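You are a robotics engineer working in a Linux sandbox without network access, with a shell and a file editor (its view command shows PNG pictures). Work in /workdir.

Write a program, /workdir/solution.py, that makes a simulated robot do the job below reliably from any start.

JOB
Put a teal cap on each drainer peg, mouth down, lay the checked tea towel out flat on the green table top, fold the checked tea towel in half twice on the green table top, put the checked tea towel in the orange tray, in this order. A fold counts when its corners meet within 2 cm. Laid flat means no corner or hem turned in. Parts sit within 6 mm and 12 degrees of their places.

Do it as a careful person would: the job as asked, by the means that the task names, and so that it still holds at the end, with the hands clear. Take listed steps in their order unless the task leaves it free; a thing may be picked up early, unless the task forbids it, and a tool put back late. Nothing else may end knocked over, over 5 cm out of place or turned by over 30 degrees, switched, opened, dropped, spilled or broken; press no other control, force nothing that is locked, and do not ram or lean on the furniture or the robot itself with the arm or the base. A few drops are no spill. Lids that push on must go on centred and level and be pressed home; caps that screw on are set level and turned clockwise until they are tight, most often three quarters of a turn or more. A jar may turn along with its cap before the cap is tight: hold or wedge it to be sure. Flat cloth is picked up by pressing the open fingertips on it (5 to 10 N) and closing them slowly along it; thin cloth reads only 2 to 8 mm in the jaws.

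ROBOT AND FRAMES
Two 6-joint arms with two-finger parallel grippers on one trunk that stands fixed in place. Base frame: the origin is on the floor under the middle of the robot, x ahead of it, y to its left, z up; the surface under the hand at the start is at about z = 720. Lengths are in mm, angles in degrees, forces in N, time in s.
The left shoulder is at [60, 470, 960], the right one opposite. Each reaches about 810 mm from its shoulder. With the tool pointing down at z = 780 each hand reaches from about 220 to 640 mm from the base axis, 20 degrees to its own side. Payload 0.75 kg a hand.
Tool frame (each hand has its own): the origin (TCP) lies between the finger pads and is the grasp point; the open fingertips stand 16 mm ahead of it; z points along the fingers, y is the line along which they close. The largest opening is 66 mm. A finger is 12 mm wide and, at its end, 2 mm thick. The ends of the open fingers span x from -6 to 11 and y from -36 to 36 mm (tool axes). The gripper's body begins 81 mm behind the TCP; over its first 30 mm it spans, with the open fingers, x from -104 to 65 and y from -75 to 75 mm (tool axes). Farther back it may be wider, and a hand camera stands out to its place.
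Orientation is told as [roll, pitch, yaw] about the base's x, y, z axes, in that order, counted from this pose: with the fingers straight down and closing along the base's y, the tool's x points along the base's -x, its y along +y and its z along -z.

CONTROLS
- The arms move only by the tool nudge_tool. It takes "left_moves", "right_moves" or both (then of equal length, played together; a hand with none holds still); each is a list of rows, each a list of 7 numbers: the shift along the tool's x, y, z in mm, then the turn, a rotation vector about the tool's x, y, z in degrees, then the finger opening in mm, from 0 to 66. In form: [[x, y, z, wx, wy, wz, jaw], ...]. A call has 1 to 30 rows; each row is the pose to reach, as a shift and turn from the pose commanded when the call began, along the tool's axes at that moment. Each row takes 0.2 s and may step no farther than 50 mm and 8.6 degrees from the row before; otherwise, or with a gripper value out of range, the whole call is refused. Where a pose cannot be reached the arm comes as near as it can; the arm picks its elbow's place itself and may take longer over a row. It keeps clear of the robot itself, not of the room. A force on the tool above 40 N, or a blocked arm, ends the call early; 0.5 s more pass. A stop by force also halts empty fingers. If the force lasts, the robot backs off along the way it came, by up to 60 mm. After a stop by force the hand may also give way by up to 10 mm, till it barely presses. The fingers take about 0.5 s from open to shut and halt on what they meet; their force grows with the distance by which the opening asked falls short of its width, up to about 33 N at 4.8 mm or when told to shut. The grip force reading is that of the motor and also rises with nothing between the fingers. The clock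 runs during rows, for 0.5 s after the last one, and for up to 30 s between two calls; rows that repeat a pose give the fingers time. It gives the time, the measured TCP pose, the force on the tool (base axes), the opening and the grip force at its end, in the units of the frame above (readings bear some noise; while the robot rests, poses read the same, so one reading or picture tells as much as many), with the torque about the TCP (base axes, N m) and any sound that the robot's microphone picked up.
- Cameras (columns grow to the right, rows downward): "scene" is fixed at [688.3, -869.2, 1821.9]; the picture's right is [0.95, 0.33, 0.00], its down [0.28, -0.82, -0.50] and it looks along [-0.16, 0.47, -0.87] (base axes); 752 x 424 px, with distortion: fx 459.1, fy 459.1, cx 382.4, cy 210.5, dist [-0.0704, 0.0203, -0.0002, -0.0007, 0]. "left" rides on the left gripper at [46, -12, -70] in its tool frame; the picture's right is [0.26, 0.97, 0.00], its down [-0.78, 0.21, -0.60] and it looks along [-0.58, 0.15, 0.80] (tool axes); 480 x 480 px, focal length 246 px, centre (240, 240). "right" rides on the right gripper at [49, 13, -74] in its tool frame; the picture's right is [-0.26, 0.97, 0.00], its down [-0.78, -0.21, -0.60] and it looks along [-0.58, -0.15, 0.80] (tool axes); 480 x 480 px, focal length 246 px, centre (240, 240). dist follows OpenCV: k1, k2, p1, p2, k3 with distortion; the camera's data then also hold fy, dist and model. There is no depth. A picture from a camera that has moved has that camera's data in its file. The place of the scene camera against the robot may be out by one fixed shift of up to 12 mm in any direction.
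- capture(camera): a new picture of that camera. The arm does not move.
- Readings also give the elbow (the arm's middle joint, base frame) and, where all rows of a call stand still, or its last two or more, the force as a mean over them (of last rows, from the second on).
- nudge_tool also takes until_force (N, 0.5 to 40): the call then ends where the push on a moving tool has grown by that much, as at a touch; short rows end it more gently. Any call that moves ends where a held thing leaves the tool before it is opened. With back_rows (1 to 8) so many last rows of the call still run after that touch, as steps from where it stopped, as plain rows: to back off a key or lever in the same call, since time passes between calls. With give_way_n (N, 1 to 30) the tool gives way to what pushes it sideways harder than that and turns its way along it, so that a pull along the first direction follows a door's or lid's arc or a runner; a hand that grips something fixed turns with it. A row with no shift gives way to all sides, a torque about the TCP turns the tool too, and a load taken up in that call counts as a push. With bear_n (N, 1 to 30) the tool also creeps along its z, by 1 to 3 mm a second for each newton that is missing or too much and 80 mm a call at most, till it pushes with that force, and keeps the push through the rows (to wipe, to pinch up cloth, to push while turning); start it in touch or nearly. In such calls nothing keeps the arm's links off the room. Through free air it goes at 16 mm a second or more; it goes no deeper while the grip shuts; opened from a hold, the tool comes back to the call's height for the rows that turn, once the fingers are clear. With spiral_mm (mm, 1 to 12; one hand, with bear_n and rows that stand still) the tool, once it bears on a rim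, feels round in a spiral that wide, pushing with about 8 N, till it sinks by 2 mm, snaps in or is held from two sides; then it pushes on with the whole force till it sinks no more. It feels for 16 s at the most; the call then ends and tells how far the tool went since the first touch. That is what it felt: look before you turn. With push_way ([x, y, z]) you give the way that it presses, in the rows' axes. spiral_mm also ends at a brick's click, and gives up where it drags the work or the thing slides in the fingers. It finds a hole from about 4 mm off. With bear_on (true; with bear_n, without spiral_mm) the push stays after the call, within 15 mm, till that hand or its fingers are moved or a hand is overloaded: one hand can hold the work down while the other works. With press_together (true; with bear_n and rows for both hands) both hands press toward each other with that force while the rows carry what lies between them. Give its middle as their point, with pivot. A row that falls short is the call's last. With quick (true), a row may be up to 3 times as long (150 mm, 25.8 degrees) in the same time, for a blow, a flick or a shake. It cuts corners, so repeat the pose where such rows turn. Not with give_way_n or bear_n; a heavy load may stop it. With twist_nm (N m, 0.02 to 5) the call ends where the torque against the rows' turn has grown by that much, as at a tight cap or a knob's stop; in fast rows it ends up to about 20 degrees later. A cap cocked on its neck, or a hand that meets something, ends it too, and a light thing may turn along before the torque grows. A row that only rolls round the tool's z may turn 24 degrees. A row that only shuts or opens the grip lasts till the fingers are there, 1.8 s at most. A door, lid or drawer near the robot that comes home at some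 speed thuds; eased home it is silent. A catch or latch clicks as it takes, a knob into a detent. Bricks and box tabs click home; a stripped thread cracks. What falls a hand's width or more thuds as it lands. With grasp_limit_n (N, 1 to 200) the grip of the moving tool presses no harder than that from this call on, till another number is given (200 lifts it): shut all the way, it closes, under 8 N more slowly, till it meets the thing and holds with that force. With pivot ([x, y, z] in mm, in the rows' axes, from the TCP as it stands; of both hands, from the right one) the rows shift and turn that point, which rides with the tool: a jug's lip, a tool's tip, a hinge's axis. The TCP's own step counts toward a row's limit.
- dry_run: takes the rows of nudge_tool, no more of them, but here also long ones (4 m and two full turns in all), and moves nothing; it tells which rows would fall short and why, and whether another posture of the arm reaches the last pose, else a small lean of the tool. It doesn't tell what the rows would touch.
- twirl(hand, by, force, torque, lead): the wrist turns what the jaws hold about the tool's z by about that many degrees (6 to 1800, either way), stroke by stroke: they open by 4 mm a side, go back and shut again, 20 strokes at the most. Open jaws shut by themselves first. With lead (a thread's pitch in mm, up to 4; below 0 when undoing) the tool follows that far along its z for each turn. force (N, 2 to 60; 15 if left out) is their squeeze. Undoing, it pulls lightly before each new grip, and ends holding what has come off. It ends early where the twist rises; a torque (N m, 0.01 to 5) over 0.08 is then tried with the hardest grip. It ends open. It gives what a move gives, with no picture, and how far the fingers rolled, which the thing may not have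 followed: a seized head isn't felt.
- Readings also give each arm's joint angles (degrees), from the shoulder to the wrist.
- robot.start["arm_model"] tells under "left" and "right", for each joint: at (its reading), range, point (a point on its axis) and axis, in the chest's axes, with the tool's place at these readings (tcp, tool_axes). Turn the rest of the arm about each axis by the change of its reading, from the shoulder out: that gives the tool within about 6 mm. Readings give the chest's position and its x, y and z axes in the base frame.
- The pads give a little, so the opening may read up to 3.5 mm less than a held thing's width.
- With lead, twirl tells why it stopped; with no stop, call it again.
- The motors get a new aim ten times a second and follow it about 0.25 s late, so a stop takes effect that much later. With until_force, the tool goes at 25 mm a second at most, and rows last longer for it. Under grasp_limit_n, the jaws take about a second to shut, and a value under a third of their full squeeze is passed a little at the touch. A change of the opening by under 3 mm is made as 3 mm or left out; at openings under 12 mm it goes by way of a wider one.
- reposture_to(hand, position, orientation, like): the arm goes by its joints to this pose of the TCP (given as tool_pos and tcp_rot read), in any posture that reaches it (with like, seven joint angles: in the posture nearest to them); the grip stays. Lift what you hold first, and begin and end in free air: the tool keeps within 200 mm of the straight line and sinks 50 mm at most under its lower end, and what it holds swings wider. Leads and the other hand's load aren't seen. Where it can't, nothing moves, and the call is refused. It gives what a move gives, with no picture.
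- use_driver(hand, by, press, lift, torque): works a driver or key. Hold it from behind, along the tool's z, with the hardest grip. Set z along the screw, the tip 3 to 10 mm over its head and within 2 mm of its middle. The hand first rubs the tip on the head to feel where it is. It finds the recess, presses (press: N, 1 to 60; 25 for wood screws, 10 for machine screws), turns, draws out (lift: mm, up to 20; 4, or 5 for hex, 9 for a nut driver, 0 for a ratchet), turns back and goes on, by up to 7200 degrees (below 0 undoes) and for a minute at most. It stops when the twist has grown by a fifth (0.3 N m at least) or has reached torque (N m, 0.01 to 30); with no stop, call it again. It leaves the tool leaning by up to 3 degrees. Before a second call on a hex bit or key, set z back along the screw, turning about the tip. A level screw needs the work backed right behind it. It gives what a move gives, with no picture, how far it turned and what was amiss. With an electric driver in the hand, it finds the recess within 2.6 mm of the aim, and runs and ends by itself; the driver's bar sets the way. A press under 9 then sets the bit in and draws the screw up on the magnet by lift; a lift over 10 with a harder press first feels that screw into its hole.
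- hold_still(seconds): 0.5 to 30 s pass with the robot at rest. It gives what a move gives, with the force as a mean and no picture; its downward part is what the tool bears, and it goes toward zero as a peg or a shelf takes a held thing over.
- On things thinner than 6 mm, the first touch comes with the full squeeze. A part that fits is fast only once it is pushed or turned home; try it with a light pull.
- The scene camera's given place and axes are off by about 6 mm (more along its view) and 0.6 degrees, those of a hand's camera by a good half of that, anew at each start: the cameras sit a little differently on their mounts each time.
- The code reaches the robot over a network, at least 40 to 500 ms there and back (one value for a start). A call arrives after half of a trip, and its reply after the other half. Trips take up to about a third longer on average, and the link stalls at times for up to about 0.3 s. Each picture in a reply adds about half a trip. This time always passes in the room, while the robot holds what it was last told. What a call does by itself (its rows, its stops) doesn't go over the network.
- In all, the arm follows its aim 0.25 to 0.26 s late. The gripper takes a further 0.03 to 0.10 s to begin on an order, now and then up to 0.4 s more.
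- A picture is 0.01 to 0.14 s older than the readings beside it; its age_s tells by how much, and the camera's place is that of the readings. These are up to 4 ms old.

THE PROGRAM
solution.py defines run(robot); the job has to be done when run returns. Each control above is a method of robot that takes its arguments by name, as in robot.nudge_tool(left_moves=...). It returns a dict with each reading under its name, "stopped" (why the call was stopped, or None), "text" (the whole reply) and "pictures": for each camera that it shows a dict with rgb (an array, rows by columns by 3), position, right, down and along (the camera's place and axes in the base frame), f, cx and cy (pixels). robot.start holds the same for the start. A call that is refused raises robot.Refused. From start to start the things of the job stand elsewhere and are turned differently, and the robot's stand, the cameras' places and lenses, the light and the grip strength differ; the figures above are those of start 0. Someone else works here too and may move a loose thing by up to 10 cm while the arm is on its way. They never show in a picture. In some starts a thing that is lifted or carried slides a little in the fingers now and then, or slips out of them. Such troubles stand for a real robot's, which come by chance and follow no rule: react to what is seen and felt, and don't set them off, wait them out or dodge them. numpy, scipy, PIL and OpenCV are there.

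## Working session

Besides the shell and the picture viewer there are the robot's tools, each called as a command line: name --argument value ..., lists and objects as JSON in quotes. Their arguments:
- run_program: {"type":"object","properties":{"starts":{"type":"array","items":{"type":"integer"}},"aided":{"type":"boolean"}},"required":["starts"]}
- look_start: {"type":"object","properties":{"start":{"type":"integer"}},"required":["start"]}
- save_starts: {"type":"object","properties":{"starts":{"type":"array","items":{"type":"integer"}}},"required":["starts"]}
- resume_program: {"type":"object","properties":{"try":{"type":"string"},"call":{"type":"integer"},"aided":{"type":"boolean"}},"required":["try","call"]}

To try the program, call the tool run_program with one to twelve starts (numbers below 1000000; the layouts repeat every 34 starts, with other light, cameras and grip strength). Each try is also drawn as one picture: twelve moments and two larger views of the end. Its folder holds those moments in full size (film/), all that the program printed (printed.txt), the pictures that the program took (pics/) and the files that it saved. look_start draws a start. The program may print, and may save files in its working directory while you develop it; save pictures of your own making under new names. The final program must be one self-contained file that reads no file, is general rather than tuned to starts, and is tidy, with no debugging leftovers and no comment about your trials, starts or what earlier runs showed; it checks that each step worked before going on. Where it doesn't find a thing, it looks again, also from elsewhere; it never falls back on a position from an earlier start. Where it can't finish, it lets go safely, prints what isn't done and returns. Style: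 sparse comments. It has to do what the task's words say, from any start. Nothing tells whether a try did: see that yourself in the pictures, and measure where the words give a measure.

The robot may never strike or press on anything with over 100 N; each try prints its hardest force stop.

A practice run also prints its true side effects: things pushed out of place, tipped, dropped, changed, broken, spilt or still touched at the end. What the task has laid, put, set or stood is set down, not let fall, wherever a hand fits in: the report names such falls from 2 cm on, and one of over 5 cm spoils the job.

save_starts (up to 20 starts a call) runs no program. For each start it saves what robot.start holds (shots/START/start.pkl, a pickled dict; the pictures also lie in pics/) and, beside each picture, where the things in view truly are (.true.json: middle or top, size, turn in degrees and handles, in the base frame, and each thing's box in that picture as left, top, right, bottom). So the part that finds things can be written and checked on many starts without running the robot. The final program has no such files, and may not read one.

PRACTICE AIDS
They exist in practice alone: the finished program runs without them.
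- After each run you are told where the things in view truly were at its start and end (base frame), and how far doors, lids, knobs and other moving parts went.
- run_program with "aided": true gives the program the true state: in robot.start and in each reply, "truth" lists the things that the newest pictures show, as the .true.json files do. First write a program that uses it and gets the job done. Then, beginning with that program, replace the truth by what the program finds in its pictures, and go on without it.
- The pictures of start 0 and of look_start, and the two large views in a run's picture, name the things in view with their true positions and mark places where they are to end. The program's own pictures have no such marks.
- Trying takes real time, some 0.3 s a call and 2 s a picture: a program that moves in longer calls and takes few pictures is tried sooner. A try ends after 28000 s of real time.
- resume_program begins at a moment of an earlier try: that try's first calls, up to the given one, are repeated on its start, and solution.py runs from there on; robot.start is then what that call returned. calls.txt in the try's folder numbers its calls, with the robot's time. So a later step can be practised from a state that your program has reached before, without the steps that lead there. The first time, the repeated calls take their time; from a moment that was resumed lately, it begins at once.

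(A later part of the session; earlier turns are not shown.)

```bash
cd /workdir; tail -n 40 runs/006*/log.txt | cut -c1-250
```

```text
==> runs/006_start117/log.txt <==
trial 16 10 -90 24 corner [246.1, 14.2, 721.0]
    press left tip [265.9, 24.7, 722.8] miss [3.8, 0.5, 1.3] F [1.0, -2.0, 12.3] w 23.8
    shut left tip [266.5, 24.0, 722.9] miss [4.4, -0.2, 1.4] F [-0.5, -0.1, 12.1] w 0.0
    up left tip [263.4, 26.8, 754.5] miss [1.3, 2.6, -7.0] F [5.0, -9.1, -5.5] w 0.0
    corner-tip [-15.3, -12.6, -33.5]
    corner moved [2.0, 0.0, 0.0]
trial 8 10 -90 30 corner [248.1, 14.2, 721.0]
    press left tip [256.9, 22.6, 722.9] miss [0.8, -1.6, 1.4] F [-4.3, 8.6, 7.4] w 29.9
    shut left tip [256.1, 19.9, 723.2] miss [-0.0, -4.3, 1.7] F [-3.4, 5.7, 7.9] w 0.9
    up left tip [258.0, 27.5, 756.8] miss [1.9, 3.3, -4.7] F [2.6, -6.4, -5.5] w 0.9
    corner-tip [2.1, -8.3, -2.8]
    corner moved [2.0, 2.0, 9.0]
trial 25 10 -90 40 corner [250.1, 16.2, 730.0]
    press left tip [276.9, 24.5, 723.0] miss [1.8, -1.7, 1.5] F [-2.8, 5.2, 7.6] w 39.4
    shut left tip [276.9, 24.1, 723.0] miss [1.8, -2.1, 1.5] F [-2.2, 4.4, 7.8] w 1.7
    up left tip [275.1, 28.0, 757.2] miss [0.0, 1.8, -4.3] F [0.6, -0.5, -5.4] w 1.7
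    corner-tip [-1.0, -7.8, -16.2]
    corner moved [-11.0, 0.0, -9.0]
trial 3 10 -90 24 corner [239.1, 16.2, 721.0]
   !! 63 nudge_tool ["left hand out of reach, approached as far as the arm can: row 1 (row 1: the arm would meet the robot's body; short by 10.0 mm and 1.0 degrees)"]
   !! 64 nudge_tool ["left hand out of reach, approached as far as the arm can: row 1 (row 1: the arm would meet the robot's body; short by 6.0 mm and 1.0 degrees)"]
   !! 65 nudge_tool ["left hand out of reach, approached as far as the arm can: row 1 (row 1: the arm would meet the robot's body; short by 4.0 mm and 0.0 degrees)"]
    press left tip [242.6, 24.0, 744.6] miss [0.5, -2.2, 23.1] F [-3.8, 10.5, 12.8] w 25.5
    shut left tip [242.6, 23.9, 744.6] miss [0.5, -2.3, 23.1] F [-2.4, 8.5, 14.1] w 0.0
    up left tip [241.9, 27.3, 775.3] miss [-0.2, 1.1, 13.8] F [0.5, 1.1, -4.5] w 0.0
    corner-tip [-2.8, -11.1, -54.3]

==> runs/006_start15/log.txt <==
trial 12 12 -45 30 corner [245.6, 14.9, 721.0]
    press left tip [259.1, 25.2, 722.9] miss [1.5, -1.7, 1.4] F [-3.2, 8.2, 8.5] w 30.0
    shut left tip [259.6, 24.0, 723.2] miss [2.0, -2.9, 1.7] F [-1.7, 4.0, 8.6] w 0.0
    up left tip [259.0, 29.0, 756.1] miss [1.4, 2.1, -5.4] F [5.6, -10.9, -4.8] w 0.0
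    corner-tip [-14.4, -20.1, -35.1]
    corner moved [-1.0, -6.0, 0.0]
trial 20 20 -45 30 corner [244.6, 8.9, 721.0]
    press left tip [267.7, 25.2, 723.1] miss [3.1, -3.7, 1.6] F [0.2, 1.0, 6.8] w 29.7
    shut left tip [266.8, 23.9, 723.2] miss [2.2, -5.0, 1.7] F [-0.9, 2.6, 7.4] w 0.0
    up left tip [265.5, 28.8, 757.6] miss [0.9, -0.1, -3.9] F [4.0, -10.8, -5.5] w 0.0
    corner-tip [-25.9, -24.9, -36.6]
    corner moved [-5.0, -5.0, 0.0]
trial 6 6 -45 30 corner [239.6, 3.9, 721.0]
    press left tip [245.9, 8.6, 723.2] miss [0.3, -1.3, 1.7] F [1.9, -3.6, 9.2] w 30.0
    shut left tip [247.2, 9.8, 723.1] miss [1.6, -0.1, 1.6] F [-1.4, 5.1, 9.0] w 0.0
    up left tip [244.2, 12.2, 756.0] miss [-1.4, 2.3, -5.5] F [-1.5, 2.8, -6.7] w 0.0
    corner-tip [-11.6, -17.3, -35.0]
    corner moved [-7.0, -9.0, 0.0]
trial 12 12 -45 50 corner [232.6, -5.1, 721.0]
    press left tip [246.8, 4.4, 722.9] miss [2.3, -2.5, 1.4] F [-2.9, 2.2, 7.2] w 50.0
    shut left tip [251.5, 6.0, 722.8] miss [6.9, -0.9, 1.3] F [-1.7, 3.7, 8.4] w 8.4
    up left tip [246.3, 9.0, 755.8] miss [1.7, 2.1, -5.7] F [5.4, -10.8, -4.2] w 3.0
    corner-tip [0.3, -2.1, 1.2]
    corner moved [1.0, 12.0, 43.0]

==> runs/006_start49/log.txt <==
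trial 16 16 45 24 corner [244.9, 14.7, 721.0]
    press left tip [262.2, 27.5, 724.4] miss [1.3, -3.2, 2.9] F [-0.8, 0.4, 12.5] w 23.9
    shut left tip [262.7, 27.5, 724.4] miss [1.8, -3.2, 2.9] F [-2.4, 4.0, 12.4] w 3.4
   !! 32 nudge_tool ['stopped in row 4 (left hand): the held thing left the tool; the commanded pose is now the measured one']

==> runs/006_start83/log.txt <==
trial 10 16 0 24 corner [246.7, 15.8, 721.0]
    press left tip [259.2, 29.7, 723.7] miss [2.5, -2.1, 2.2] F [-3.7, 6.0, 7.1] w 23.9
    shut left tip [259.2, 28.9, 723.5] miss [2.5, -2.9, 2.0] F [-2.8, 5.2, 6.4] w 1.7
    up left tip [256.9, 33.0, 758.7] miss [0.2, 1.2, -2.8] F [5.3, -8.3, -4.5] w 0.0
    corner-tip [-10.2, -18.2, -37.7]
    corner moved [0.0, -1.0, 0.0]
trial 10 8 0 30 corner [246.7, 14.8, 721.0]
    press left tip [257.6, 21.7, 723.2] miss [0.9, -1.2, 1.7] F [1.3, -0.2, 11.9] w 30.9
    shut left tip [258.6, 21.6, 723.5] miss [1.9, -1.3, 2.0] F [-0.5, 1.6, 11.6] w 0.0
   !! 45 nudge_tool ['stopped in row 5 (left hand): the held thing left the tool; the commanded pose is now the measured one']
```

```bash
cd /workdir && ls dev runs runs/006* && cat build.sh && cat dev/core.py
```

```text
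dev:
base0.py
calib.pkl
calib2.py
calib_study.py
col.py
core.py
dbg.py
e1.py
e2.py
e3.py
e4.py
fing.py
fing2.py
fric.py
fric2.py
mont.py

runs:
003_start0
004_start1
004_start2
004_start5
004_start7
005_start1
005_start15
005_start24
005_start31
006_start117
006_start15
006_start49
006_start83

runs/006_start117:
calls.txt
film
film.png
log.txt
p01_.jpg
p02_shut.jpg
p03_up.jpg
p04_after.jpg
p05_shut.jpg
p06_up.jpg
p07_after.jpg
p08_shut.jpg
p09_up.jpg
p10_after.jpg
p11_shut.jpg
p12_up.jpg
pics
printed.txt
rec.pkl
solution.py

runs/006_start15:
calls.txt
film
film.png
log.txt
p01_.jpg
p02_shut.jpg
p03_up.jpg
p04_after.jpg
p05_shut.jpg
p06_up.jpg
p07_after.jpg
p08_shut.jpg
p09_up.jpg
p10_after.jpg
p11_shut.jpg
p12_up.jpg
p13_after.jpg
pics
printed.txt
rec.pkl
solution.py

runs/006_start49:
calls.txt
film
film.png
log.txt
p01_.jpg
p02_shut.jpg
pics
printed.txt
rec.pkl
solution.py

runs/006_start83:
calls.txt
film
film.png
log.txt
p01_.jpg
p02_shut.jpg
p03_up.jpg
p04_after.jpg
p05_shut.jpg
pics
printed.txt
rec.pkl
solution.py
#!/bin/bash
cd /workdir/dev; cat "$@" > ../solution.py; python3 -m py_compile ../solution.py; date
"""Caps onto the drainer pegs, then the tea towel: laid flat, folded twice, put in the tray."""
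import itertools

import cv2
import numpy as np
from scipy.ndimage import map_coordinates
from scipy.optimize import least_squares
from scipy.spatial.transform import Rotation

SIDES = ('left', 'right')
UP = np.array([0., 0., 1.])
TABLE_Z = 720.
TABLE_SIZE = (580., 1180.)
BOARD_Z = 728.
BOARD_SIZE = (170., 300.)
TIP = np.array([3.7, 0., 16.])
DEADBAND = np.array([.27, .35, .42, .15, .1, .25])
STIFFNESS = np.array([60., 265., 227., 15., 37., 15.])


class Trouble(Exception):
    pass


# ---------------------------------------------------------------- geometry

def norm(v):
    return np.linalg.norm(v, axis=-1)


def unit(v):
    v = np.asarray(v, float)
    return v / np.maximum(norm(v), 1e-9)[..., None]


def heading(deg):
    return np.array([np.cos(np.radians(deg)), np.sin(np.radians(deg))])


def bearing(v):
    return np.degrees(np.arctan2(v[1], v[0]))


def wrap(deg, period=360):
    return (deg + period / 2) % period - period / 2


def across(v):
    return np.stack([-v[..., 1], v[..., 0]], -1)


def at_height(xy, z):
    xy = np.asarray(xy, float)[..., :2]
    return np.concatenate([xy, np.broadcast_to(z, xy.shape[:-1])[..., None]], -1)


def turn(rotvec):
    return cv2.Rodrigues(np.radians(np.asarray(rotvec, float)))[0]


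def rotvec(R):
    return Rotation.from_matrix(R).as_rotvec(degrees=True)


def frame(p=(0, 0, 0), R=np.eye(3)):
    T = np.eye(4)
    T[:3, :3], T[:3, 3] = R, p
    return T


def nudged(x):
    return frame(x[:3], turn(x[3:6]))


def apply(T, points):
    return np.asarray(points, float) @ T[:3, :3].T + T[:3, 3]


def shifted(T, by):
    return frame(T[:3, 3] + by, T[:3, :3])


def pose(p, yaw=0., lean=0., roll=0.):
    """Fingertip pose: the camera faces along yaw, and the fingers lean that way from the vertical."""
    return frame(p, turn([0, 0, yaw]) @ turn([0, -lean, 0]) @ turn([roll, 0, 0]) @ np.diag([-1., 1., -1.]))


def blend(A, B, t):
    R = turn(t * rotvec(B[:3, :3] @ A[:3, :3].T)) @ A[:3, :3]
    return frame(A[:3, 3] + t * (B[:3, 3] - A[:3, 3]), R)


def rectangle(place, size):
    u = heading(place[2])
    signs = np.array([[-1, -1], [1, -1], [1, 1], [-1, 1]])
    return place[:2] + (signs * size / 2) @ np.array([u, across(u)])


def depth_inside(points, corners):
    """How far points lie within a convex, counter-clockwise polygon (below 0: outside)."""
    inward = across(unit(np.roll(corners, -1, 0) - corners))
    return ((np.asarray(points)[..., None, :2] - corners) * inward).sum(-1).min(-1)


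def sample(image, uv, outside=0.):
    return map_coordinates(image, [uv[..., 1], uv[..., 0]], order=1, cval=outside)


def disc(radius):
    return cv2.getStructuringElement(cv2.MORPH_ELLIPSE, (2 * radius + 1,) * 2)


def morph(mask, op, radius):
    return cv2.morphologyEx(mask.astype(np.uint8), op, disc(radius)) > 0


def blobs(mask, least):
    count, labels, stats, _ = cv2.connectedComponentsWithStats(mask.astype(np.uint8), connectivity=4)
    order = sorted(range(1, count), key=lambda i: -stats[i, 4])
    return [labels == i for i in order if stats[i, 4] >= least]


def pixels(mask):
    return np.argwhere(mask)[:, ::-1].astype(float)


# ---------------------------------------------------------------- arms

class Arm:
    """Joint model of one arm, with the offsets that lie between its readings and the truth."""
    JOINTS = [0, 1, 3, 4, 5, 6]

    def __init__(self, side, start):
        model = start['arm_model'][side]
        chest = np.array(start['chest position'])
        self.side = side
        self.rest = np.array(model['at'])[self.JOINTS]
        self.limits = np.array(model['range'])[self.JOINTS]
        self.axes = unit(np.array(model['axis'])[self.JOINTS])
        self.points = np.array(model['point'])[self.JOINTS] + chest
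        self.tool = frame(model['tcp'] + chest, Rotation.from_matrix(np.array(model['tool_axes']).T).as_matrix())
        self.shoulder = self.points[1]
        self.error = np.zeros(15)
        self.mount_error = np.zeros(6)
        self.mount = None
        self.jaw = 66.
        self.q = self.rest
        self.read(start)
        self.aim = self.q.copy()
        self.goal = self.tip()

    def chain(self, q):
        T, axes, points = np.eye(4), [], []
        for axis, point, angle in zip(self.axes, self.points, q - self.rest):
            axes.append(T[:3, :3] @ axis)
            points.append(apply(T, point))
            R = turn(axis * angle)
            T = T @ frame(point - R @ point, R)
        return T @ self.tool, np.array(axes), np.array(points)

    def true_tool(self, q, error=None):
        error = self.error if error is None else error
        offsets = error[:6].copy()
        if error[12:].any():
            T, _, points = self.chain(q)
            outward = unit((points[4] - self.shoulder)[:2])
            offsets[[1, 2, 4]] += error[12:] * ((T[:2, 3] - points[[1, 2, 4], :2]) @ outward) / 300
        R = turn(error[9:12])
        return frame(self.shoulder - R @ self.shoulder + error[6:9], R) @ self.chain(q + offsets)[0]

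    def tip(self, q=None):
        return self.true_tool(self.q if q is None else q) @ frame(TIP)

    def solve(self, goal, q, as_read=False):
        """Joint readings, found from q on, that bring the fingertips to the goal; None if there are none."""
        for _ in range(40):
            tool, axes, points = self.chain(q if as_read else q + self.error[:6])
            T = tool if as_read else self.tip(q)
            miss = np.r_[goal[:3, 3] - T[:3, 3], 200 * np.radians(rotvec(goal[:3, :3] @ T[:3, :3].T))]
            if norm(miss) < .05:
                inside = (q > self.limits[:, 0] + 2) & (q < self.limits[:, 1] - 2)
                return q if as_read or (inside.all() and q[2] > 10) else None
            J = np.r_[np.cross(axes, T[:3, 3] - points).T, 200 * axes.T]
            step = np.degrees(np.linalg.solve(J.T @ J + 4 * np.eye(6), J.T @ miss))
            q = q + step * min(1, 20 / np.abs(step).max())
        return None

    def read(self, reply):
        name = self.side + '_'
        angles = np.array(reply[name + 'joint angles'])[self.JOINTS]
        T = self.chain(angles)[0]
        T[:3, 3] = reply[name + 'tool_pos']
        fine = self.solve(T, angles, as_read=True)
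        self.q = angles if fine is None or np.abs(fine - angles).max() > .3 else fine
        self.width = reply[name + 'width']
        self.force = np.array(reply.get(name + 'mean force', reply[name + 'ft_force']))

    def joint_path(self, poses):
        q, path = self.q, []
        for T in poses:
            q = self.solve(T, q)
            if q is None:
                raise Trouble('the %s hand cannot reach %s' % (self.side, T[:3, 3].round()))
            path.append(q)

    def aims(self, path):
        """Commands that lead each joint by what its friction holds it back."""
        lead, last, aims = np.clip(self.aim - self.q, -DEADBAND, DEADBAND), self.q, []
        for q in path:
            moving = np.abs(q - last) > .04
            lead = np.where(moving, np.sign(q - last) * DEADBAND, lead)
            last = np.where(moving, q, last)
            aims.append(q + lead)
        return aims

    def strain(self, q, force):
        """By how much the commands must lead the joints for the fingertips to push with that force."""
        tool, axes, points = self.chain(q)
        return np.degrees(np.cross(axes, apply(tool, TIP) - points) @ force / 1000 / STIFFNESS)

    def rows(self, aims, jaws):
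        back = np.linalg.inv(self.chain(self.aim)[0])
        steps = [back @ self.chain(q)[0] for q in aims]
        return [[*map(float, T[:3, 3]), *map(float, rotvec(T[:3, :3])), float(jaw)] for T, jaw in zip(steps, jaws)]


class Hands:
    """Moves one or both hands; poses are those of the point between the fingertips."""

    def __init__(self, robot):
        self.robot = robot
        self.arms = {side: Arm(side, robot.start) for side in SIDES}

    def __getitem__(self, side):
        return self.arms[side]

    def send(self, aims, jaws=None, free=True, **options):
        jaws = {s: (jaws or {}).get(s, [self[s].jaw] * len(aims[s])) for s in aims}
        reply = self.robot.nudge_tool(**{s + '_moves': self[s].rows(aims[s], jaws[s]) for s in aims}, **options)
        for side, arm in self.arms.items():
            arm.read(reply)
            if side in aims:
                arm.jaw = jaws[side][-1]
                arm.aim = arm.q.copy() if reply['stopped'] else aims[side][-1]
                if free:
                    arm.aim = arm.q + np.clip(arm.aim - arm.q, -2 * DEADBAND, 2 * DEADBAND)
        return reply

    def follow(self, paths, step=30., jaws=None, settle=0.):
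        """Runs the hands together through their lists of poses, easing in and out."""
        keys = {s: [self[s].tip()] + list(path) for s, path in paths.items()}
        legs = [max(max(norm(k[i + 1][:3, 3] - k[i][:3, 3]) / step,
                        norm(rotvec(k[i + 1][:3, :3] @ k[i][:3, :3].T)) / 6, 1e-3) for k in keys.values())
                for i in range(len(next(iter(keys.values()))) - 1)]
        marks = np.r_[0, np.cumsum(legs)]
        speeds = np.ones(int(np.ceil(marks[-1])) + 1)
        speeds[[0, -1]] = .5
        places = np.interp(np.cumsum(speeds) / speeds.sum() * marks[-1], marks, np.arange(len(marks)))
        aims = {}
        for side, k in keys.items():
            poses = [blend(k[min(int(t), len(legs) - 1)], k[min(int(t) + 1, len(legs))], t - min(int(t), len(legs) - 1))
                     for t in places]
            aims[side] = self[side].aims(self[side].joint_path(poses))
        for i in range(0, len(places), 30):
            part = {s: a[i:i + 30] for s, a in aims.items()}
            reply = self.send(part, {s: [w] * len(part[s]) for s, w in (jaws or {}).items()})
            astray = max(norm(self[s].tip()[:3, 3] - self[s].tip(part[s][-1])[:3, 3]) for s in part)
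            if reply['stopped'] or astray > 30:
                raise Trouble('a move was cut short: %s' % reply['stopped'])
        for side in keys:
            self[side].goal = keys[side][-1]
        if settle:
            self.settle(list(keys), settle)

    def move(self, side, goal, step=30., jaw=None, settle=0.):
        self.follow({side: [goal]}, step, None if jaw is None else {side: jaw}, settle)

    def settle(self, sides, within):
        for _ in range(5):
            aims = {}
            for arm in map(self.arms.get, sides):
                if norm(arm.tip()[:3, 3] - arm.goal[:3, 3]) > within:
                    miss = arm.joint_path([arm.goal])[0] - arm.q
                    lead = np.sign(miss) * np.maximum(np.sign(miss) * (arm.aim - arm.q), .8 * DEADBAND)
                    aims[arm.side] = [np.where(np.abs(miss) > .05, arm.q + miss + lead, arm.aim)] * 2
            if not aims:
                return
            self.send(aims)

    def press(self, goals, force):
        """Lowers the fingertips onto the goals and leaves them pressing down there."""
        aims = {}
        for side, goal in goals.items():
            arm = self[side]
            way = [blend(arm.tip(), goal, t) for t in (.3, .6, .85, 1)]
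            aims[side] = arm.aims(arm.joint_path(way))
            aims[side] += [aims[side][-1] + t * arm.strain(aims[side][-1], -force * UP) for t in (.4, .8, 1, 1)]
            arm.goal = goal
        return self.send(aims, free=False)

    def set_jaws(self, widths, rows=1, free=True, **options):
        aims = {s: [self[s].aim] * (rows + 1) for s in widths}
< truncated lines 428-448 >
...y(points), np.array(ways)


FINGER_HULL = [[-2, -1, 17], [9.3, -1, 17], [9.3, 4, 17], [19, 20, -25], [24, 32, -48], [22, 45, -52],
               [-29, 5, -60], [-29, 50, -60], [-25, 0, -75]]


class View:
    """One picture, with its camera's pose and its colours sorted."""

    def __init__(self, name, picture, arm=None):
        self.name, self.arm = name, arm
        self.rgb = picture['rgb']
        axes = np.c_[picture['right'], picture['down'], picture['along']]
        self.given = frame(picture['position'], Rotation.from_matrix(axes).as_matrix())
        self.T = self.given
        self.given_f = self.f = np.array([picture['f'], picture.get('fy', picture['f'])], float)
        self.centre = np.array([picture['cx'], picture['cy']]) - .5
        self.dist = np.array(picture.get('dist', np.zeros(5)), float)
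        self.hidden = np.zeros(self.rgb.shape[:2], bool)
        if arm:
            self.q, self.width = arm.q.copy(), arm.width
        self.smooth = cv2.GaussianBlur(self.rgb.astype(np.float32), (0, 0), 1.)
        self.sort_colours()

    def sort_colours(self):
        r, g, b = np.moveaxis(np.log(self.smooth + 4), -1, 0)
        self.verdant, self.cool = 2 * g - r - b, b - r
        self.bright = self.smooth.max(2)
        felt = (self.verdant > .5) & (np.abs(self.cool - .15) < .4) & (self.bright > 30)
        self.felt_bright = 80.
        if felt.sum() > 4000:
            self.cool = self.cool - np.median(self.cool[felt]) + .17
            self.felt_bright = np.median(self.bright[felt])
        self.green = (self.verdant > .4) & (np.abs(self.cool - .13) < .33) & (self.bright > 15)
        self.teal = (self.verdant > .55) & (self.cool > .5) & (self.bright > 25)
        self.orange = (self.cool < -1.) & (self.verdant < .5) & (self.bright > 40)
        self.wood = (self.cool < -.3) & (self.cool > -1.05) & (np.abs(self.verdant - .2) < .25) & (self.bright > 40)
        self.blue = (self.cool > .22) & (self.verdant < .25) & (self.bright > .6 * self.felt_bright)

    def project(self, points, T=None, f=None):
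        T = self.T if T is None else T
        local = (np.asarray(points, float) - T[:3, 3]) @ T[:3, :3]
        flat = local[..., :2] / np.maximum(local[..., 2:], 1.)
        if self.dist.any():
            k1, k2, p1, p2, k3 = self.dist
            x, y = flat[..., 0], flat[..., 1]
            r2 = np.minimum(x * x + y * y, 2.)
            tangential = np.stack([2 * p1 * x * y + p2 * (r2 + 2 * x * x), p1 * (r2 + 2 * y * y) + 2 * p2 * x * y], -1)
            flat = flat * (1 + r2 * (k1 + r2 * (k2 + r2 * k3)))[..., None] + tangential
        return flat * (self.f if f is None else f) + self.centre

    def rays(self, uv):
        flat = (np.asarray(uv, float) - self.centre) / self.f
        if self.dist.any():
            flat = cv2.undistortPoints(flat.reshape(-1, 1, 2), np.eye(3), self.dist).reshape(flat.shape)
        return at_height(flat, 1.) @ self.T[:3, :3].T

    def ground(self, uv, z=TABLE_Z):
        rays = self.rays(uv)
        return (self.T[:3, 3] + rays * ((z - self.T[2, 3]) / np.minimum(rays[..., 2:], -1e-3)))[..., :2]

    def sees(self, points):
        ahead = (np.asarray(points) - self.T[:3, 3]) @ self.T[:3, 2] > 10
        return ahead & (sample(self.hidden.astype(np.float32), self.project(points), 1.) < .01)

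    def normals(self, points, ways, T=None):
        uv = self.project(points, T)
        return uv, across(unit(self.project(points + ways, T) - uv))

    def mask_fingers(self):
        T = self.arm.mount @ nudged(self.arm.mount_error)
        mask = np.zeros(self.hidden.shape, np.uint8)
        for sign in (-1, 1):
            uv = self.project(finger_points(FINGER_HULL, sign, self.width), T)
            cv2.fillConvexPoly(mask, cv2.convexHull(np.clip(uv, -9000, 9000).astype(np.int32)), 1)
        mask[int(.86 * len(mask)):] = 1
        self.hidden = morph(mask, cv2.MORPH_DILATE, 2)


def steepest(image, uv, normals, reach):
    """Where the image rises most along each normal, and by how much."""
    steps = np.arange(-reach - .75, reach + .76, .25)
    values = sample(image, uv[:, None] + steps[:, None] * normals[:, None], np.nan)
    rise = np.nan_to_num(values[:, 6:] - values[:, :-6], nan=-1e3)
    best = rise.argmax(1)
    inner = (best > 0) & (best < rise.shape[1] - 1) & np.isfinite(values).all(1)
    return uv + steps[best + 3][:, None] * normals, np.where(inner, rise.max(1), 0.)


# ---------------------------------------------------------------- calibration

class Rig:
    """Finds the table, the draining board and the true poses of arms and cameras from the edges they show."""
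    ARM_SPREAD = [.7, .7, .7, 3, 2, 3, 4, 4, 4, .4, .4, .4, .3, .3, .3]
    MOUNT_SPREAD = [5, 5, 5, .35, .35, .35]
    SCENE_SPREAD = [10, 10, 14, .6, .6, .6, 1.]

    def __init__(self, robot, hands):
        self.robot, self.hands = robot, hands
        self.table, self.board = np.zeros(3), np.zeros(3)
        self.scene_error = np.zeros(7)
        self.views, self.finger_edges = [], {}

    def look(self, name):
        picture = self.robot.capture(camera=name)['pictures'][name]
        arm = self.hands.arms.get(name)
        view = View(name, picture, arm)
        if arm:
            view.mount = np.linalg.inv(arm.chain(view.q)[0]) @ view.given
            if arm.mount is None:
                arm.mount = view.mount
        self.place(view)
        return view

    def place(self, view):
        view.T, view.f = self.camera(view, self.packed())
        if view.arm:
            view.mask_fingers()

    def packed(self):
        arms = [np.r_[self.hands[s].error, self.hands[s].mount_error] for s in SIDES]
        return np.r_[arms[0], arms[1], self.scene_error, self.table, self.board]

    def unpack(self, x):
        for side, part in zip(SIDES, (x[:21], x[21:42])):
            self.hands[side].error, self.hands[side].mount_error = part[:15], part[15:]
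        self.scene_error, self.table, self.board = x[42:49], x[49:52], x[52:55]

    def camera(self, view, x):
        if not view.arm:
            return view.given @ nudged(x[42:48]), view.given_f * (1 + x[48] / 100)
        part = x[21 * SIDES.index(view.name):]
        return view.arm.true_tool(view.q, part[:15]) @ view.mount @ nudged(part[15:21]), view.given_f

    @staticmethod
    def lines(x):
        """Ends of the table's and the board's edges; seen from above, the green lies on their left."""
        table = at_height(rectangle(x[49:52], TABLE_SIZE), TABLE_Z)
        board = at_height(rectangle(x[52:55], BOARD_SIZE)[::-1], BOARD_Z)
        return np.r_[table, board], np.r_[np.roll(table, -1, 0), np.roll(board, -1, 0)]

    def outline(self):
        return rectangle(self.table, TABLE_SIZE)

    def guess_table(self, view):
        felt = blobs(morph(view.green, cv2.MORPH_OPEN, 2), 400)
        if not felt:
            return False
        low, high = np.percentile(view.ground(pixels(np.any(felt, 0))), [.1, 99.9], axis=0)
        self.table = np.array([high[0] - TABLE_SIZE[0] / 2, (low[1] + high[1]) / 2, 0.])
        return abs(high[1] - low[1] - TABLE_SIZE[1]) < 90

    def guess_board(self, view):
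        wood = pixels((view.wood | view.teal) & ~view.hidden)
        wood = wood[depth_inside(view.ground(wood), self.outline()) > 20].astype(int)
        mask = np.zeros(view.wood.shape, bool)
        mask[wood[:, 1], wood[:, 0]] = True
        for blob in blobs(morph(mask, cv2.MORPH_OPEN, 3), 800):
            centre, size, angle = cv2.minAreaRect(view.ground(pixels(blob), BOARD_Z).astype(np.float32))
            if np.abs(np.sort(size) - BOARD_SIZE).max() < 45:
                self.board = np.r_[centre, wrap(angle + (0 if size[0] < size[1] else 90), 180)]
                return True
        return False

    def survey(self):
        hands = self.hands
        table = board = False
        for right in ([330, -400, 1020], [300, -560, 1000], [420, -250, 1020], [230, -330, 1050]):
            hands.follow({'left': [pose([330, 260, 980], 0, -15)], 'right': [pose(right, 0, -20)]}, 40)
            scene, above = self.look('scene'), self.look('right')
            table = table or self.guess_table(scene)
            board = table and (self.guess_board(scene) or self.guess_board(above))
            if board:
                break
        else:
            raise Trouble('the table and the draining board are not in sight')
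        self.views = [scene, above, self.look('left')]
        t, b = at_height(self.table, TABLE_Z), at_height(self.board, TABLE_Z)
        for left, right in ((pose(t + [-150, 400, 150], 50), pose(b + [20, -20, 150], 60)),
                            (pose(t + [-20, 300, 120], -35, 25), pose(b + [-30, 0, 90], 0)),
                            (pose(t + [-160, 220, 140], -75, 5), pose(b + [30, 0, 150], -60)),
                            (pose(t + [-110, 400, 170], -150, -10), pose(b + [50, 230, 130], 55, 25)),
                            (pose(t + [-140, 440, 110], -20, 0), pose(b + [130, 120, 180], 150, -10))):
            hands.follow({'left': [left], 'right': [right]}, 40)
            self.views += [self.look(side) for side in SIDES]
        return self.calibrate()

    def fit_fingers(self, side):
        views = [v for v in self.views if v.name == side]
        arm, view = self.hands[side], views[0]
        light = np.sqrt(np.mean([np.minimum(v.bright, 140) for v in views], 0))
        points, ways = finger_outline(view.width)
        _, normals = view.normals(points, ways, arm.mount)
        shifts = np.array(list(itertools.product(np.arange(-15, 15.1, 1.5), repeat=3)))
        uv = view.project(points - (shifts @ arm.mount[:3, :3].T)[:, None], arm.mount)
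        score = np.clip(sample(light, uv + 2.5 * normals) - sample(light, uv - 2.5 * normals), -2, 2).mean(1)
        arm.mount_error = np.r_[shifts[score.argmax()], 0, 0, 0]
        uv, normals = view.normals(points, ways, arm.mount @ nudged(arm.mount_error))
        self.finger_edges[side] = view, points, steepest(light ** 2, uv, normals, 4)[0], normals

    def match_roughly(self, view, gate):
        """Pairs the wooden rims of the green with the nearest edge of the model that faces the same way."""
        soft = cv2.GaussianBlur(view.green.astype(np.float32), (0, 0), 2)
        uv = pixels(view.green & ~morph(view.green, cv2.MORPH_ERODE, 1) & ~view.hidden)[::3]
        outward = -unit(np.stack([sample(cv2.Sobel(soft, -1, *d), uv) for d in ((1, 0), (0, 1))], -1))
        wood, green = view.wood.astype(np.float32), view.green.astype(np.float32)
        keep = np.max([sample(wood, uv + d * outward) for d in (2, 3, 5)], 0) > .5
        keep &= sample(green, uv - 5 * outward) > .5
        uv, outward = uv[keep], outward[keep]
        line, share, points, ways = self.edge_samples(view, 4)
        if not len(uv) or not len(line):
            return line[:0], share[:0], uv[:0], uv[:0]
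        model, normals = view.normals(points, ways)
        gaps = norm(uv[:, None] - model) + 1e4 * (outward @ normals.T < .9)
        nearest, keep = gaps.argmin(1), gaps.min(1) < gate
        nearest = nearest[keep]
        return line[nearest], share[nearest], uv[keep], normals[nearest]

    def edge_samples(self, view, spacing):
        starts, ends = self.lines(self.packed())
        counts = (norm(ends - starts) / spacing).astype(int)
        line = np.repeat(np.arange(8), counts)
        share = np.concatenate([np.linspace(.01, .99, n) for n in counts])
        points = starts[line] + share[:, None] * (ends - starts)[line]
        keep = (points - view.T[:3, 3]) @ view.T[:3, 2] > 30
        keep &= np.abs(view.project(points) - view.centre).max(1) < 1.3 * view.centre.max()
        return line[keep], share[keep], points[keep], unit(ends - starts)[line[keep]]

    def match_finely(self, view, reach):
        line, share, points, ways = self.edge_samples(view, 3)
        uv, normals = view.normals(points, ways)
        apart = np.diff(np.floor(np.cumsum(np.r_[0, norm(np.diff(uv, axis=0))]) / 6), prepend=-1) > 0
        found, rise = steepest(view.smooth[..., 0], uv, normals, reach)
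        wood, green = view.wood.astype(np.float32), view.green.astype(np.float32)
        keep = apart & (rise > 4) & view.sees(points)
        keep &= np.max([sample(wood, found + d * normals) for d in (1.5, 2.5)], 0) > .5
        keep &= np.max([sample(green, found - d * normals) for d in (4, 8, 12)], 0) > .5
        return line[keep], share[keep], found[keep], normals[keep]

    def edge_misses(self, view, match, x):
        line, share, uv, normals = match
        starts, ends = self.lines(x)
        points = starts[line] + share[:, None] * (ends - starts)[line]
        return ((view.project(points, *self.camera(view, x)) - uv) * normals).sum(1)

    def adjust(self, matches, tolerance, rounds=2):
        spread = np.r_[(self.ARM_SPREAD + self.MOUNT_SPREAD) * 2, self.SCENE_SPREAD, 1e4, 1e4, 1., 1e4, 1e4, 1e3]
        x = self.packed()

        def finger_misses(side, x):
            view, points, uv, normals = self.finger_edges[side]
            T = view.arm.mount @ nudged(x[21 * SIDES.index(side) + 15:])
            return 2 * ((view.project(points, T) - uv) * normals).sum(1)

        terms = [(lambda x, v=v, m=m: self.edge_misses(v, m, x), v.name, tolerance, .4 / max(tolerance, 1))
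                 for v, m in zip(self.views, matches) if len(m[0])]
        terms += [(lambda x, s=s: finger_misses(s, x), s, 2., 1.) for s in self.finger_edges]
        columns = {'left': range(21), 'right': range(21, 42), 'scene': range(42, 49)}
        for _ in range(rounds):
            H, g = np.diag(spread ** -2.), x / spread ** 2
            for misses, name, scale, weight in terms:
                r = misses(x)
                J = np.zeros((len(r), len(x)))
                for i in [*columns[name], *range(49, 55)]:
                    J[:, i] = (misses(x + .01 * np.eye(len(x))[i]) - r) / .01
                w = weight ** 2 / (1 + (r / scale) ** 2)
                H, g = H + J.T @ (w[:, None] * J), g + J.T @ (w * r)
            x = x - np.linalg.solve(H, g)
        self.unpack(x)
        for view in self.views:
            self.place(view)

    def calibrate(self):
        """Fits everything to the views gathered so far; gives the usual miss of their edges in pixels."""
        for side in SIDES:
            if side not in self.finger_edges and any(v.name == side for v in self.views):
                self.fit_fingers(side)
        for view in self.views:
            self.place(view)
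        for gate in (55, 40, 25, 12):
            self.adjust([self.match_roughly(v, gate) for v in self.views], gate / 4)
        for reach in (5, 3):
            matches = [self.match_finely(v, reach) for v in self.views]
            self.adjust(matches, 1.)
        for arm in self.hands.arms.values():
            arm.goal = arm.tip()
        return [np.median(np.abs(self.edge_misses(v, m, self.packed()))) if len(m[0]) > 10 else np.inf
                for v, m in zip(self.views, matches)]
```

```bash
cd /workdir && cat dev/dbg.py dev/e4.py dev/mont.py
```

```text
# ---- development only
import os, pickle, time, sys, traceback
np.set_printoptions(precision=1, suppress=True, linewidth=200)
START = int(os.getcwd().split('start')[-1].split('_')[0]) if 'runs/' in os.getcwd() else -1
def log(*a):
    with open('log.txt', 'a') as f: print(*a, file=f)
class Spy:
    def __init__(s, robot):
        s.r = robot; s.start = robot.start; s.Refused = robot.Refused; s.n = 0; s.truth = robot.start.get('truth'); s.t = 0
        s.rec = open('rec.pkl', 'wb'); pickle.dump(('start', {}, robot.start), s.rec)
    def __getattr__(s, name):
        def call(**kw):
            q = getattr(s.r, name)(**kw); s.n += 1
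            if name == 'capture' and q.get('truth'): s.truth = q['truth']
            s.t = q.get('time_s', s.t)
            if q.get('stopped') or 'short' in q['text'] or 'sound' in q['text']:
                log('   !!', s.n, name, [l for l in q['text'].split('\n') if not l.startswith(('left_', 'right_', 'chest', 'time_s')) and 'joints allow' not in l])
            pickle.dump((name, kw, q), s.rec); s.rec.flush()
            return q
        return call
    def towel(s):
        return next((t for t in s.truth or [] if 'towel' in t['name']), None)
def save(name, im):
    cv2.imwrite(name + '.jpg', np.ascontiguousarray(im[..., ::-1]), [cv2.IMWRITE_JPEG_QUALITY, 92])
def fmt(a): return np.round(np.array(a, float), 1).tolist()
class Lab:
    def __init__(s, robot):
        s.robot = Spy(robot); s.hands = Hands(s.robot); s.rig = Rig(s.robot, s.hands)
        T = {t['name']: t for t in s.robot.truth}
        s.rig.survey()
        s.off = np.r_[s.rig.board[:2] - T['draining board']['centre'][:2], 0] + [1, 0, 0]
        s.k = 0
    def corners(s):
        return np.array(s.robot.towel()['own_corners']) + s.off
    def snap(s, cam, tag=''):
        v = s.rig.look(cam); s.k += 1
        im = np.clip(v.rgb * (100 / v.felt_bright), 0, 255).astype(np.uint8)
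        save('p%02d_%s' % (s.k, tag), im); return v
    def state(s, side, tag=''):
        a = s.hands[side]; log('   ', tag, side, 'tip', fmt(a.tip()[:3, 3]), 'miss', fmt(a.tip()[:3, 3] - a.goal[:3, 3]), 'F', fmt(a.force), 'w', a.width)


def run(robot):
    L = Lab(robot); H = L.hands
    L.snap('scene')
    C = L.corners(); i = np.argmin(C[:, 0] + C[:, 1])
    H.follow({'left': [pose(at_height(C[i], 820) + [40, 40, 0], -45)], 'right': [pose(at_height(C[i], 820) + [120, -200, 0], 120)]})
    H.move('right', pose(at_height(C[i], 765) + [70, -115, 0], 120, 25))
    # (offset of pinch centre along x, y from the corner, yaw, opening)
    V = [[(12, 12, -45, 30), (20, 20, -45, 30), (6, 6, -45, 30), (12, 12, -45, 50)],
         [(16, 16, 45, 24), (22, 22, 45, 36), (12, 12, 45, 40), (14, 14, 45, 16)],
         [(10, 16, 0, 24), (10, 8, 0, 30), (10, 25, 0, 40), (10, 3, 0, 24)],
         [(16, 10, -90, 24), (8, 10, -90, 30), (25, 10, -90, 40), (3, 10, -90, 24)]][(START // 34) % 4]
    for dx, dy, yaw, w in V:
        c = L.corners()[i]; p = at_height(c + [dx, dy, 0], 721.5)
        log('trial', dx, dy, yaw, w, 'corner', fmt(c))
        H.move('left', pose(p + 18 * UP, yaw), jaw=w, settle=1.2)
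        H.press({'left': pose(p, yaw)}, 6); L.state('left', 'press')
        H.set_jaws({'left': 0}, 8, free=False); L.state('left', 'shut')
        L.snap('right', 'shut')
        H.move('left', pose(p + [0, 0, 40], yaw), 10); L.state('left', 'up')
        L.snap('right', 'up'); log('    corner-tip', fmt(L.corners()[i] - H['left'].tip()[:3, 3]))
        H.move('left', pose(p + [0, 0, 4], yaw), 10)
        H.set_jaws({'left': 25}, 3)
        H.move('left', pose(p + [0, 0, 60], yaw), 15)
        L.snap('right', 'after'); log('    corner moved', fmt(L.corners()[i] - c))
import sys
from PIL import Image, ImageDraw
def mont(files, out, cols=3, scale=1.0):
    ims=[Image.open(f).convert('RGB') if isinstance(f,str) else Image.fromarray(f) for f in files]
    ims=[i.resize((int(i.width*scale),int(i.height*scale)),Image.LANCZOS) for i in ims]
    w=max(i.width for i in ims); h=max(i.height for i in ims)
    M=Image.new('RGB',(w*cols,h*((len(ims)+cols-1)//cols)))
    for k,i in enumerate(ims):
        ImageDraw.Draw(i).text((3,3),files[k].split('/')[-1][:-4] if isinstance(files[k],str) else str(k),fill=(255,0,255),font_size=14)
        M.paste(i,((k%cols)*w,(k//cols)*h))
    M.save(out)
if __name__=='__main__':
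    mont(sys.argv[4:],sys.argv[1],int(sys.argv[2]),float(sys.argv[3]))
```

```bash
cd /workdir && sed -n 252,285p dev/core.py; python3 dev/mont.py v/m6a.png 4 0.8 runs/006_start15/p0[2-9]*.jpg runs/006_start15/p1*.jpg; python3 dev/mont.py v/m6b.png 4 0.8 runs/006_start117/p0[2-9]*.jpg runs/006_start117/p1*.jpg; cat runs/006_start15/log.txt | cut -c1-200
```

```text
        keys = {s: [self[s].tip()] + list(path) for s, path in paths.items()}
        legs = [max(max(norm(k[i + 1][:3, 3] - k[i][:3, 3]) / step,
                        norm(rotvec(k[i + 1][:3, :3] @ k[i][:3, :3].T)) / 6, 1e-3) for k in keys.values())
                for i in range(len(next(iter(keys.values()))) - 1)]
        marks = np.r_[0, np.cumsum(legs)]
        speeds = np.ones(int(np.ceil(marks[-1])) + 1)
        speeds[[0, -1]] = .5
        places = np.interp(np.cumsum(speeds) / speeds.sum() * marks[-1], marks, np.arange(len(marks)))
        aims = {}
        for side, k in keys.items():
            poses = [blend(k[min(int(t), len(legs) - 1)], k[min(int(t) + 1, len(legs))], t - min(int(t), len(legs) - 1))
                     for t in places]
            aims[side] = self[side].aims(self[side].joint_path(poses))
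        for i in range(0, len(places), 30):
            part = {s: a[i:i + 30] for s, a in aims.items()}
            reply = self.send(part, {s: [w] * len(part[s]) for s, w in (jaws or {}).items()})
            astray = max(norm(self[s].tip()[:3, 3] - self[s].tip(part[s][-1])[:3, 3]) for s in part)
            if reply['stopped'] or astray > 30:
                raise Trouble('a move was cut short: %s' % reply['stopped'])
        for side in keys:
            self[side].goal = keys[side][-1]
        if settle:
            self.settle(list(keys), settle)

    def move(self, side, goal, step=30., jaw=None, settle=0.):
        self.follow({side: [goal]}, step, None if jaw is None else {side: jaw}, settle)

    def settle(self, sides, within):
        for _ in range(5):
            aims = {}
            for arm in map(self.arms.get, sides):
                if norm(arm.tip()[:3, 3] - arm.goal[:3, 3]) > within:
                    miss = arm.joint_path([arm.goal])[0] - arm.q
                    lead = np.sign(miss) * np.maximum(np.sign(miss) * (arm.aim - arm.q), .8 * DEADBAND)
trial 12 12 -45 30 corner [245.6, 14.9, 721.0]
    press left tip [259.1, 25.2, 722.9] miss [1.5, -1.7, 1.4] F [-3.2, 8.2, 8.5] w 30.0
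    shut left tip [259.6, 24.0, 723.2] miss [2.0, -2.9, 1.7] F [-1.7, 4.0, 8.6] w 0.0
    up left tip [259.0, 29.0, 756.1] miss [1.4, 2.1, -5.4] F [5.6, -10.9, -4.8] w 0.0
    corner-tip [-14.4, -20.1, -35.1]
    corner moved [-1.0, -6.0, 0.0]
trial 20 20 -45 30 corner [244.6, 8.9, 721.0]
    press left tip [267.7, 25.2, 723.1] miss [3.1, -3.7, 1.6] F [0.2, 1.0, 6.8] w 29.7
    shut left tip [266.8, 23.9, 723.2] miss [2.2, -5.0, 1.7] F [-0.9, 2.6, 7.4] w 0.0
    up left tip [265.5, 28.8, 757.6] miss [0.9, -0.1, -3.9] F [4.0, -10.8, -5.5] w 0.0
    corner-tip [-25.9, -24.9, -36.6]
    corner moved [-5.0, -5.0, 0.0]
trial 6 6 -45 30 corner [239.6, 3.9, 721.0]
    press left tip [245.9, 8.6, 723.2] miss [0.3, -1.3, 1.7] F [1.9, -3.6, 9.2] w 30.0
    shut left tip [247.2, 9.8, 723.1] miss [1.6, -0.1, 1.6] F [-1.4, 5.1, 9.0] w 0.0
    up left tip [244.2, 12.2, 756.0] miss [-1.4, 2.3, -5.5] F [-1.5, 2.8, -6.7] w 0.0
    corner-tip [-11.6, -17.3, -35.0]
    corner moved [-7.0, -9.0, 0.0]
trial 12 12 -45 50 corner [232.6, -5.1, 721.0]
    press left tip [246.8, 4.4, 722.9] miss [2.3, -2.5, 1.4] F [-2.9, 2.2, 7.2] w 50.0
    shut left tip [251.5, 6.0, 722.8] miss [6.9, -0.9, 1.3] F [-1.7, 3.7, 8.4] w 8.4
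    up left tip [246.3, 9.0, 755.8] miss [1.7, 2.1, -5.7] F [5.4, -10.8, -4.2] w 3.0
    corner-tip [0.3, -2.1, 1.2]
    corner moved [1.0, 12.0, 43.0]
```

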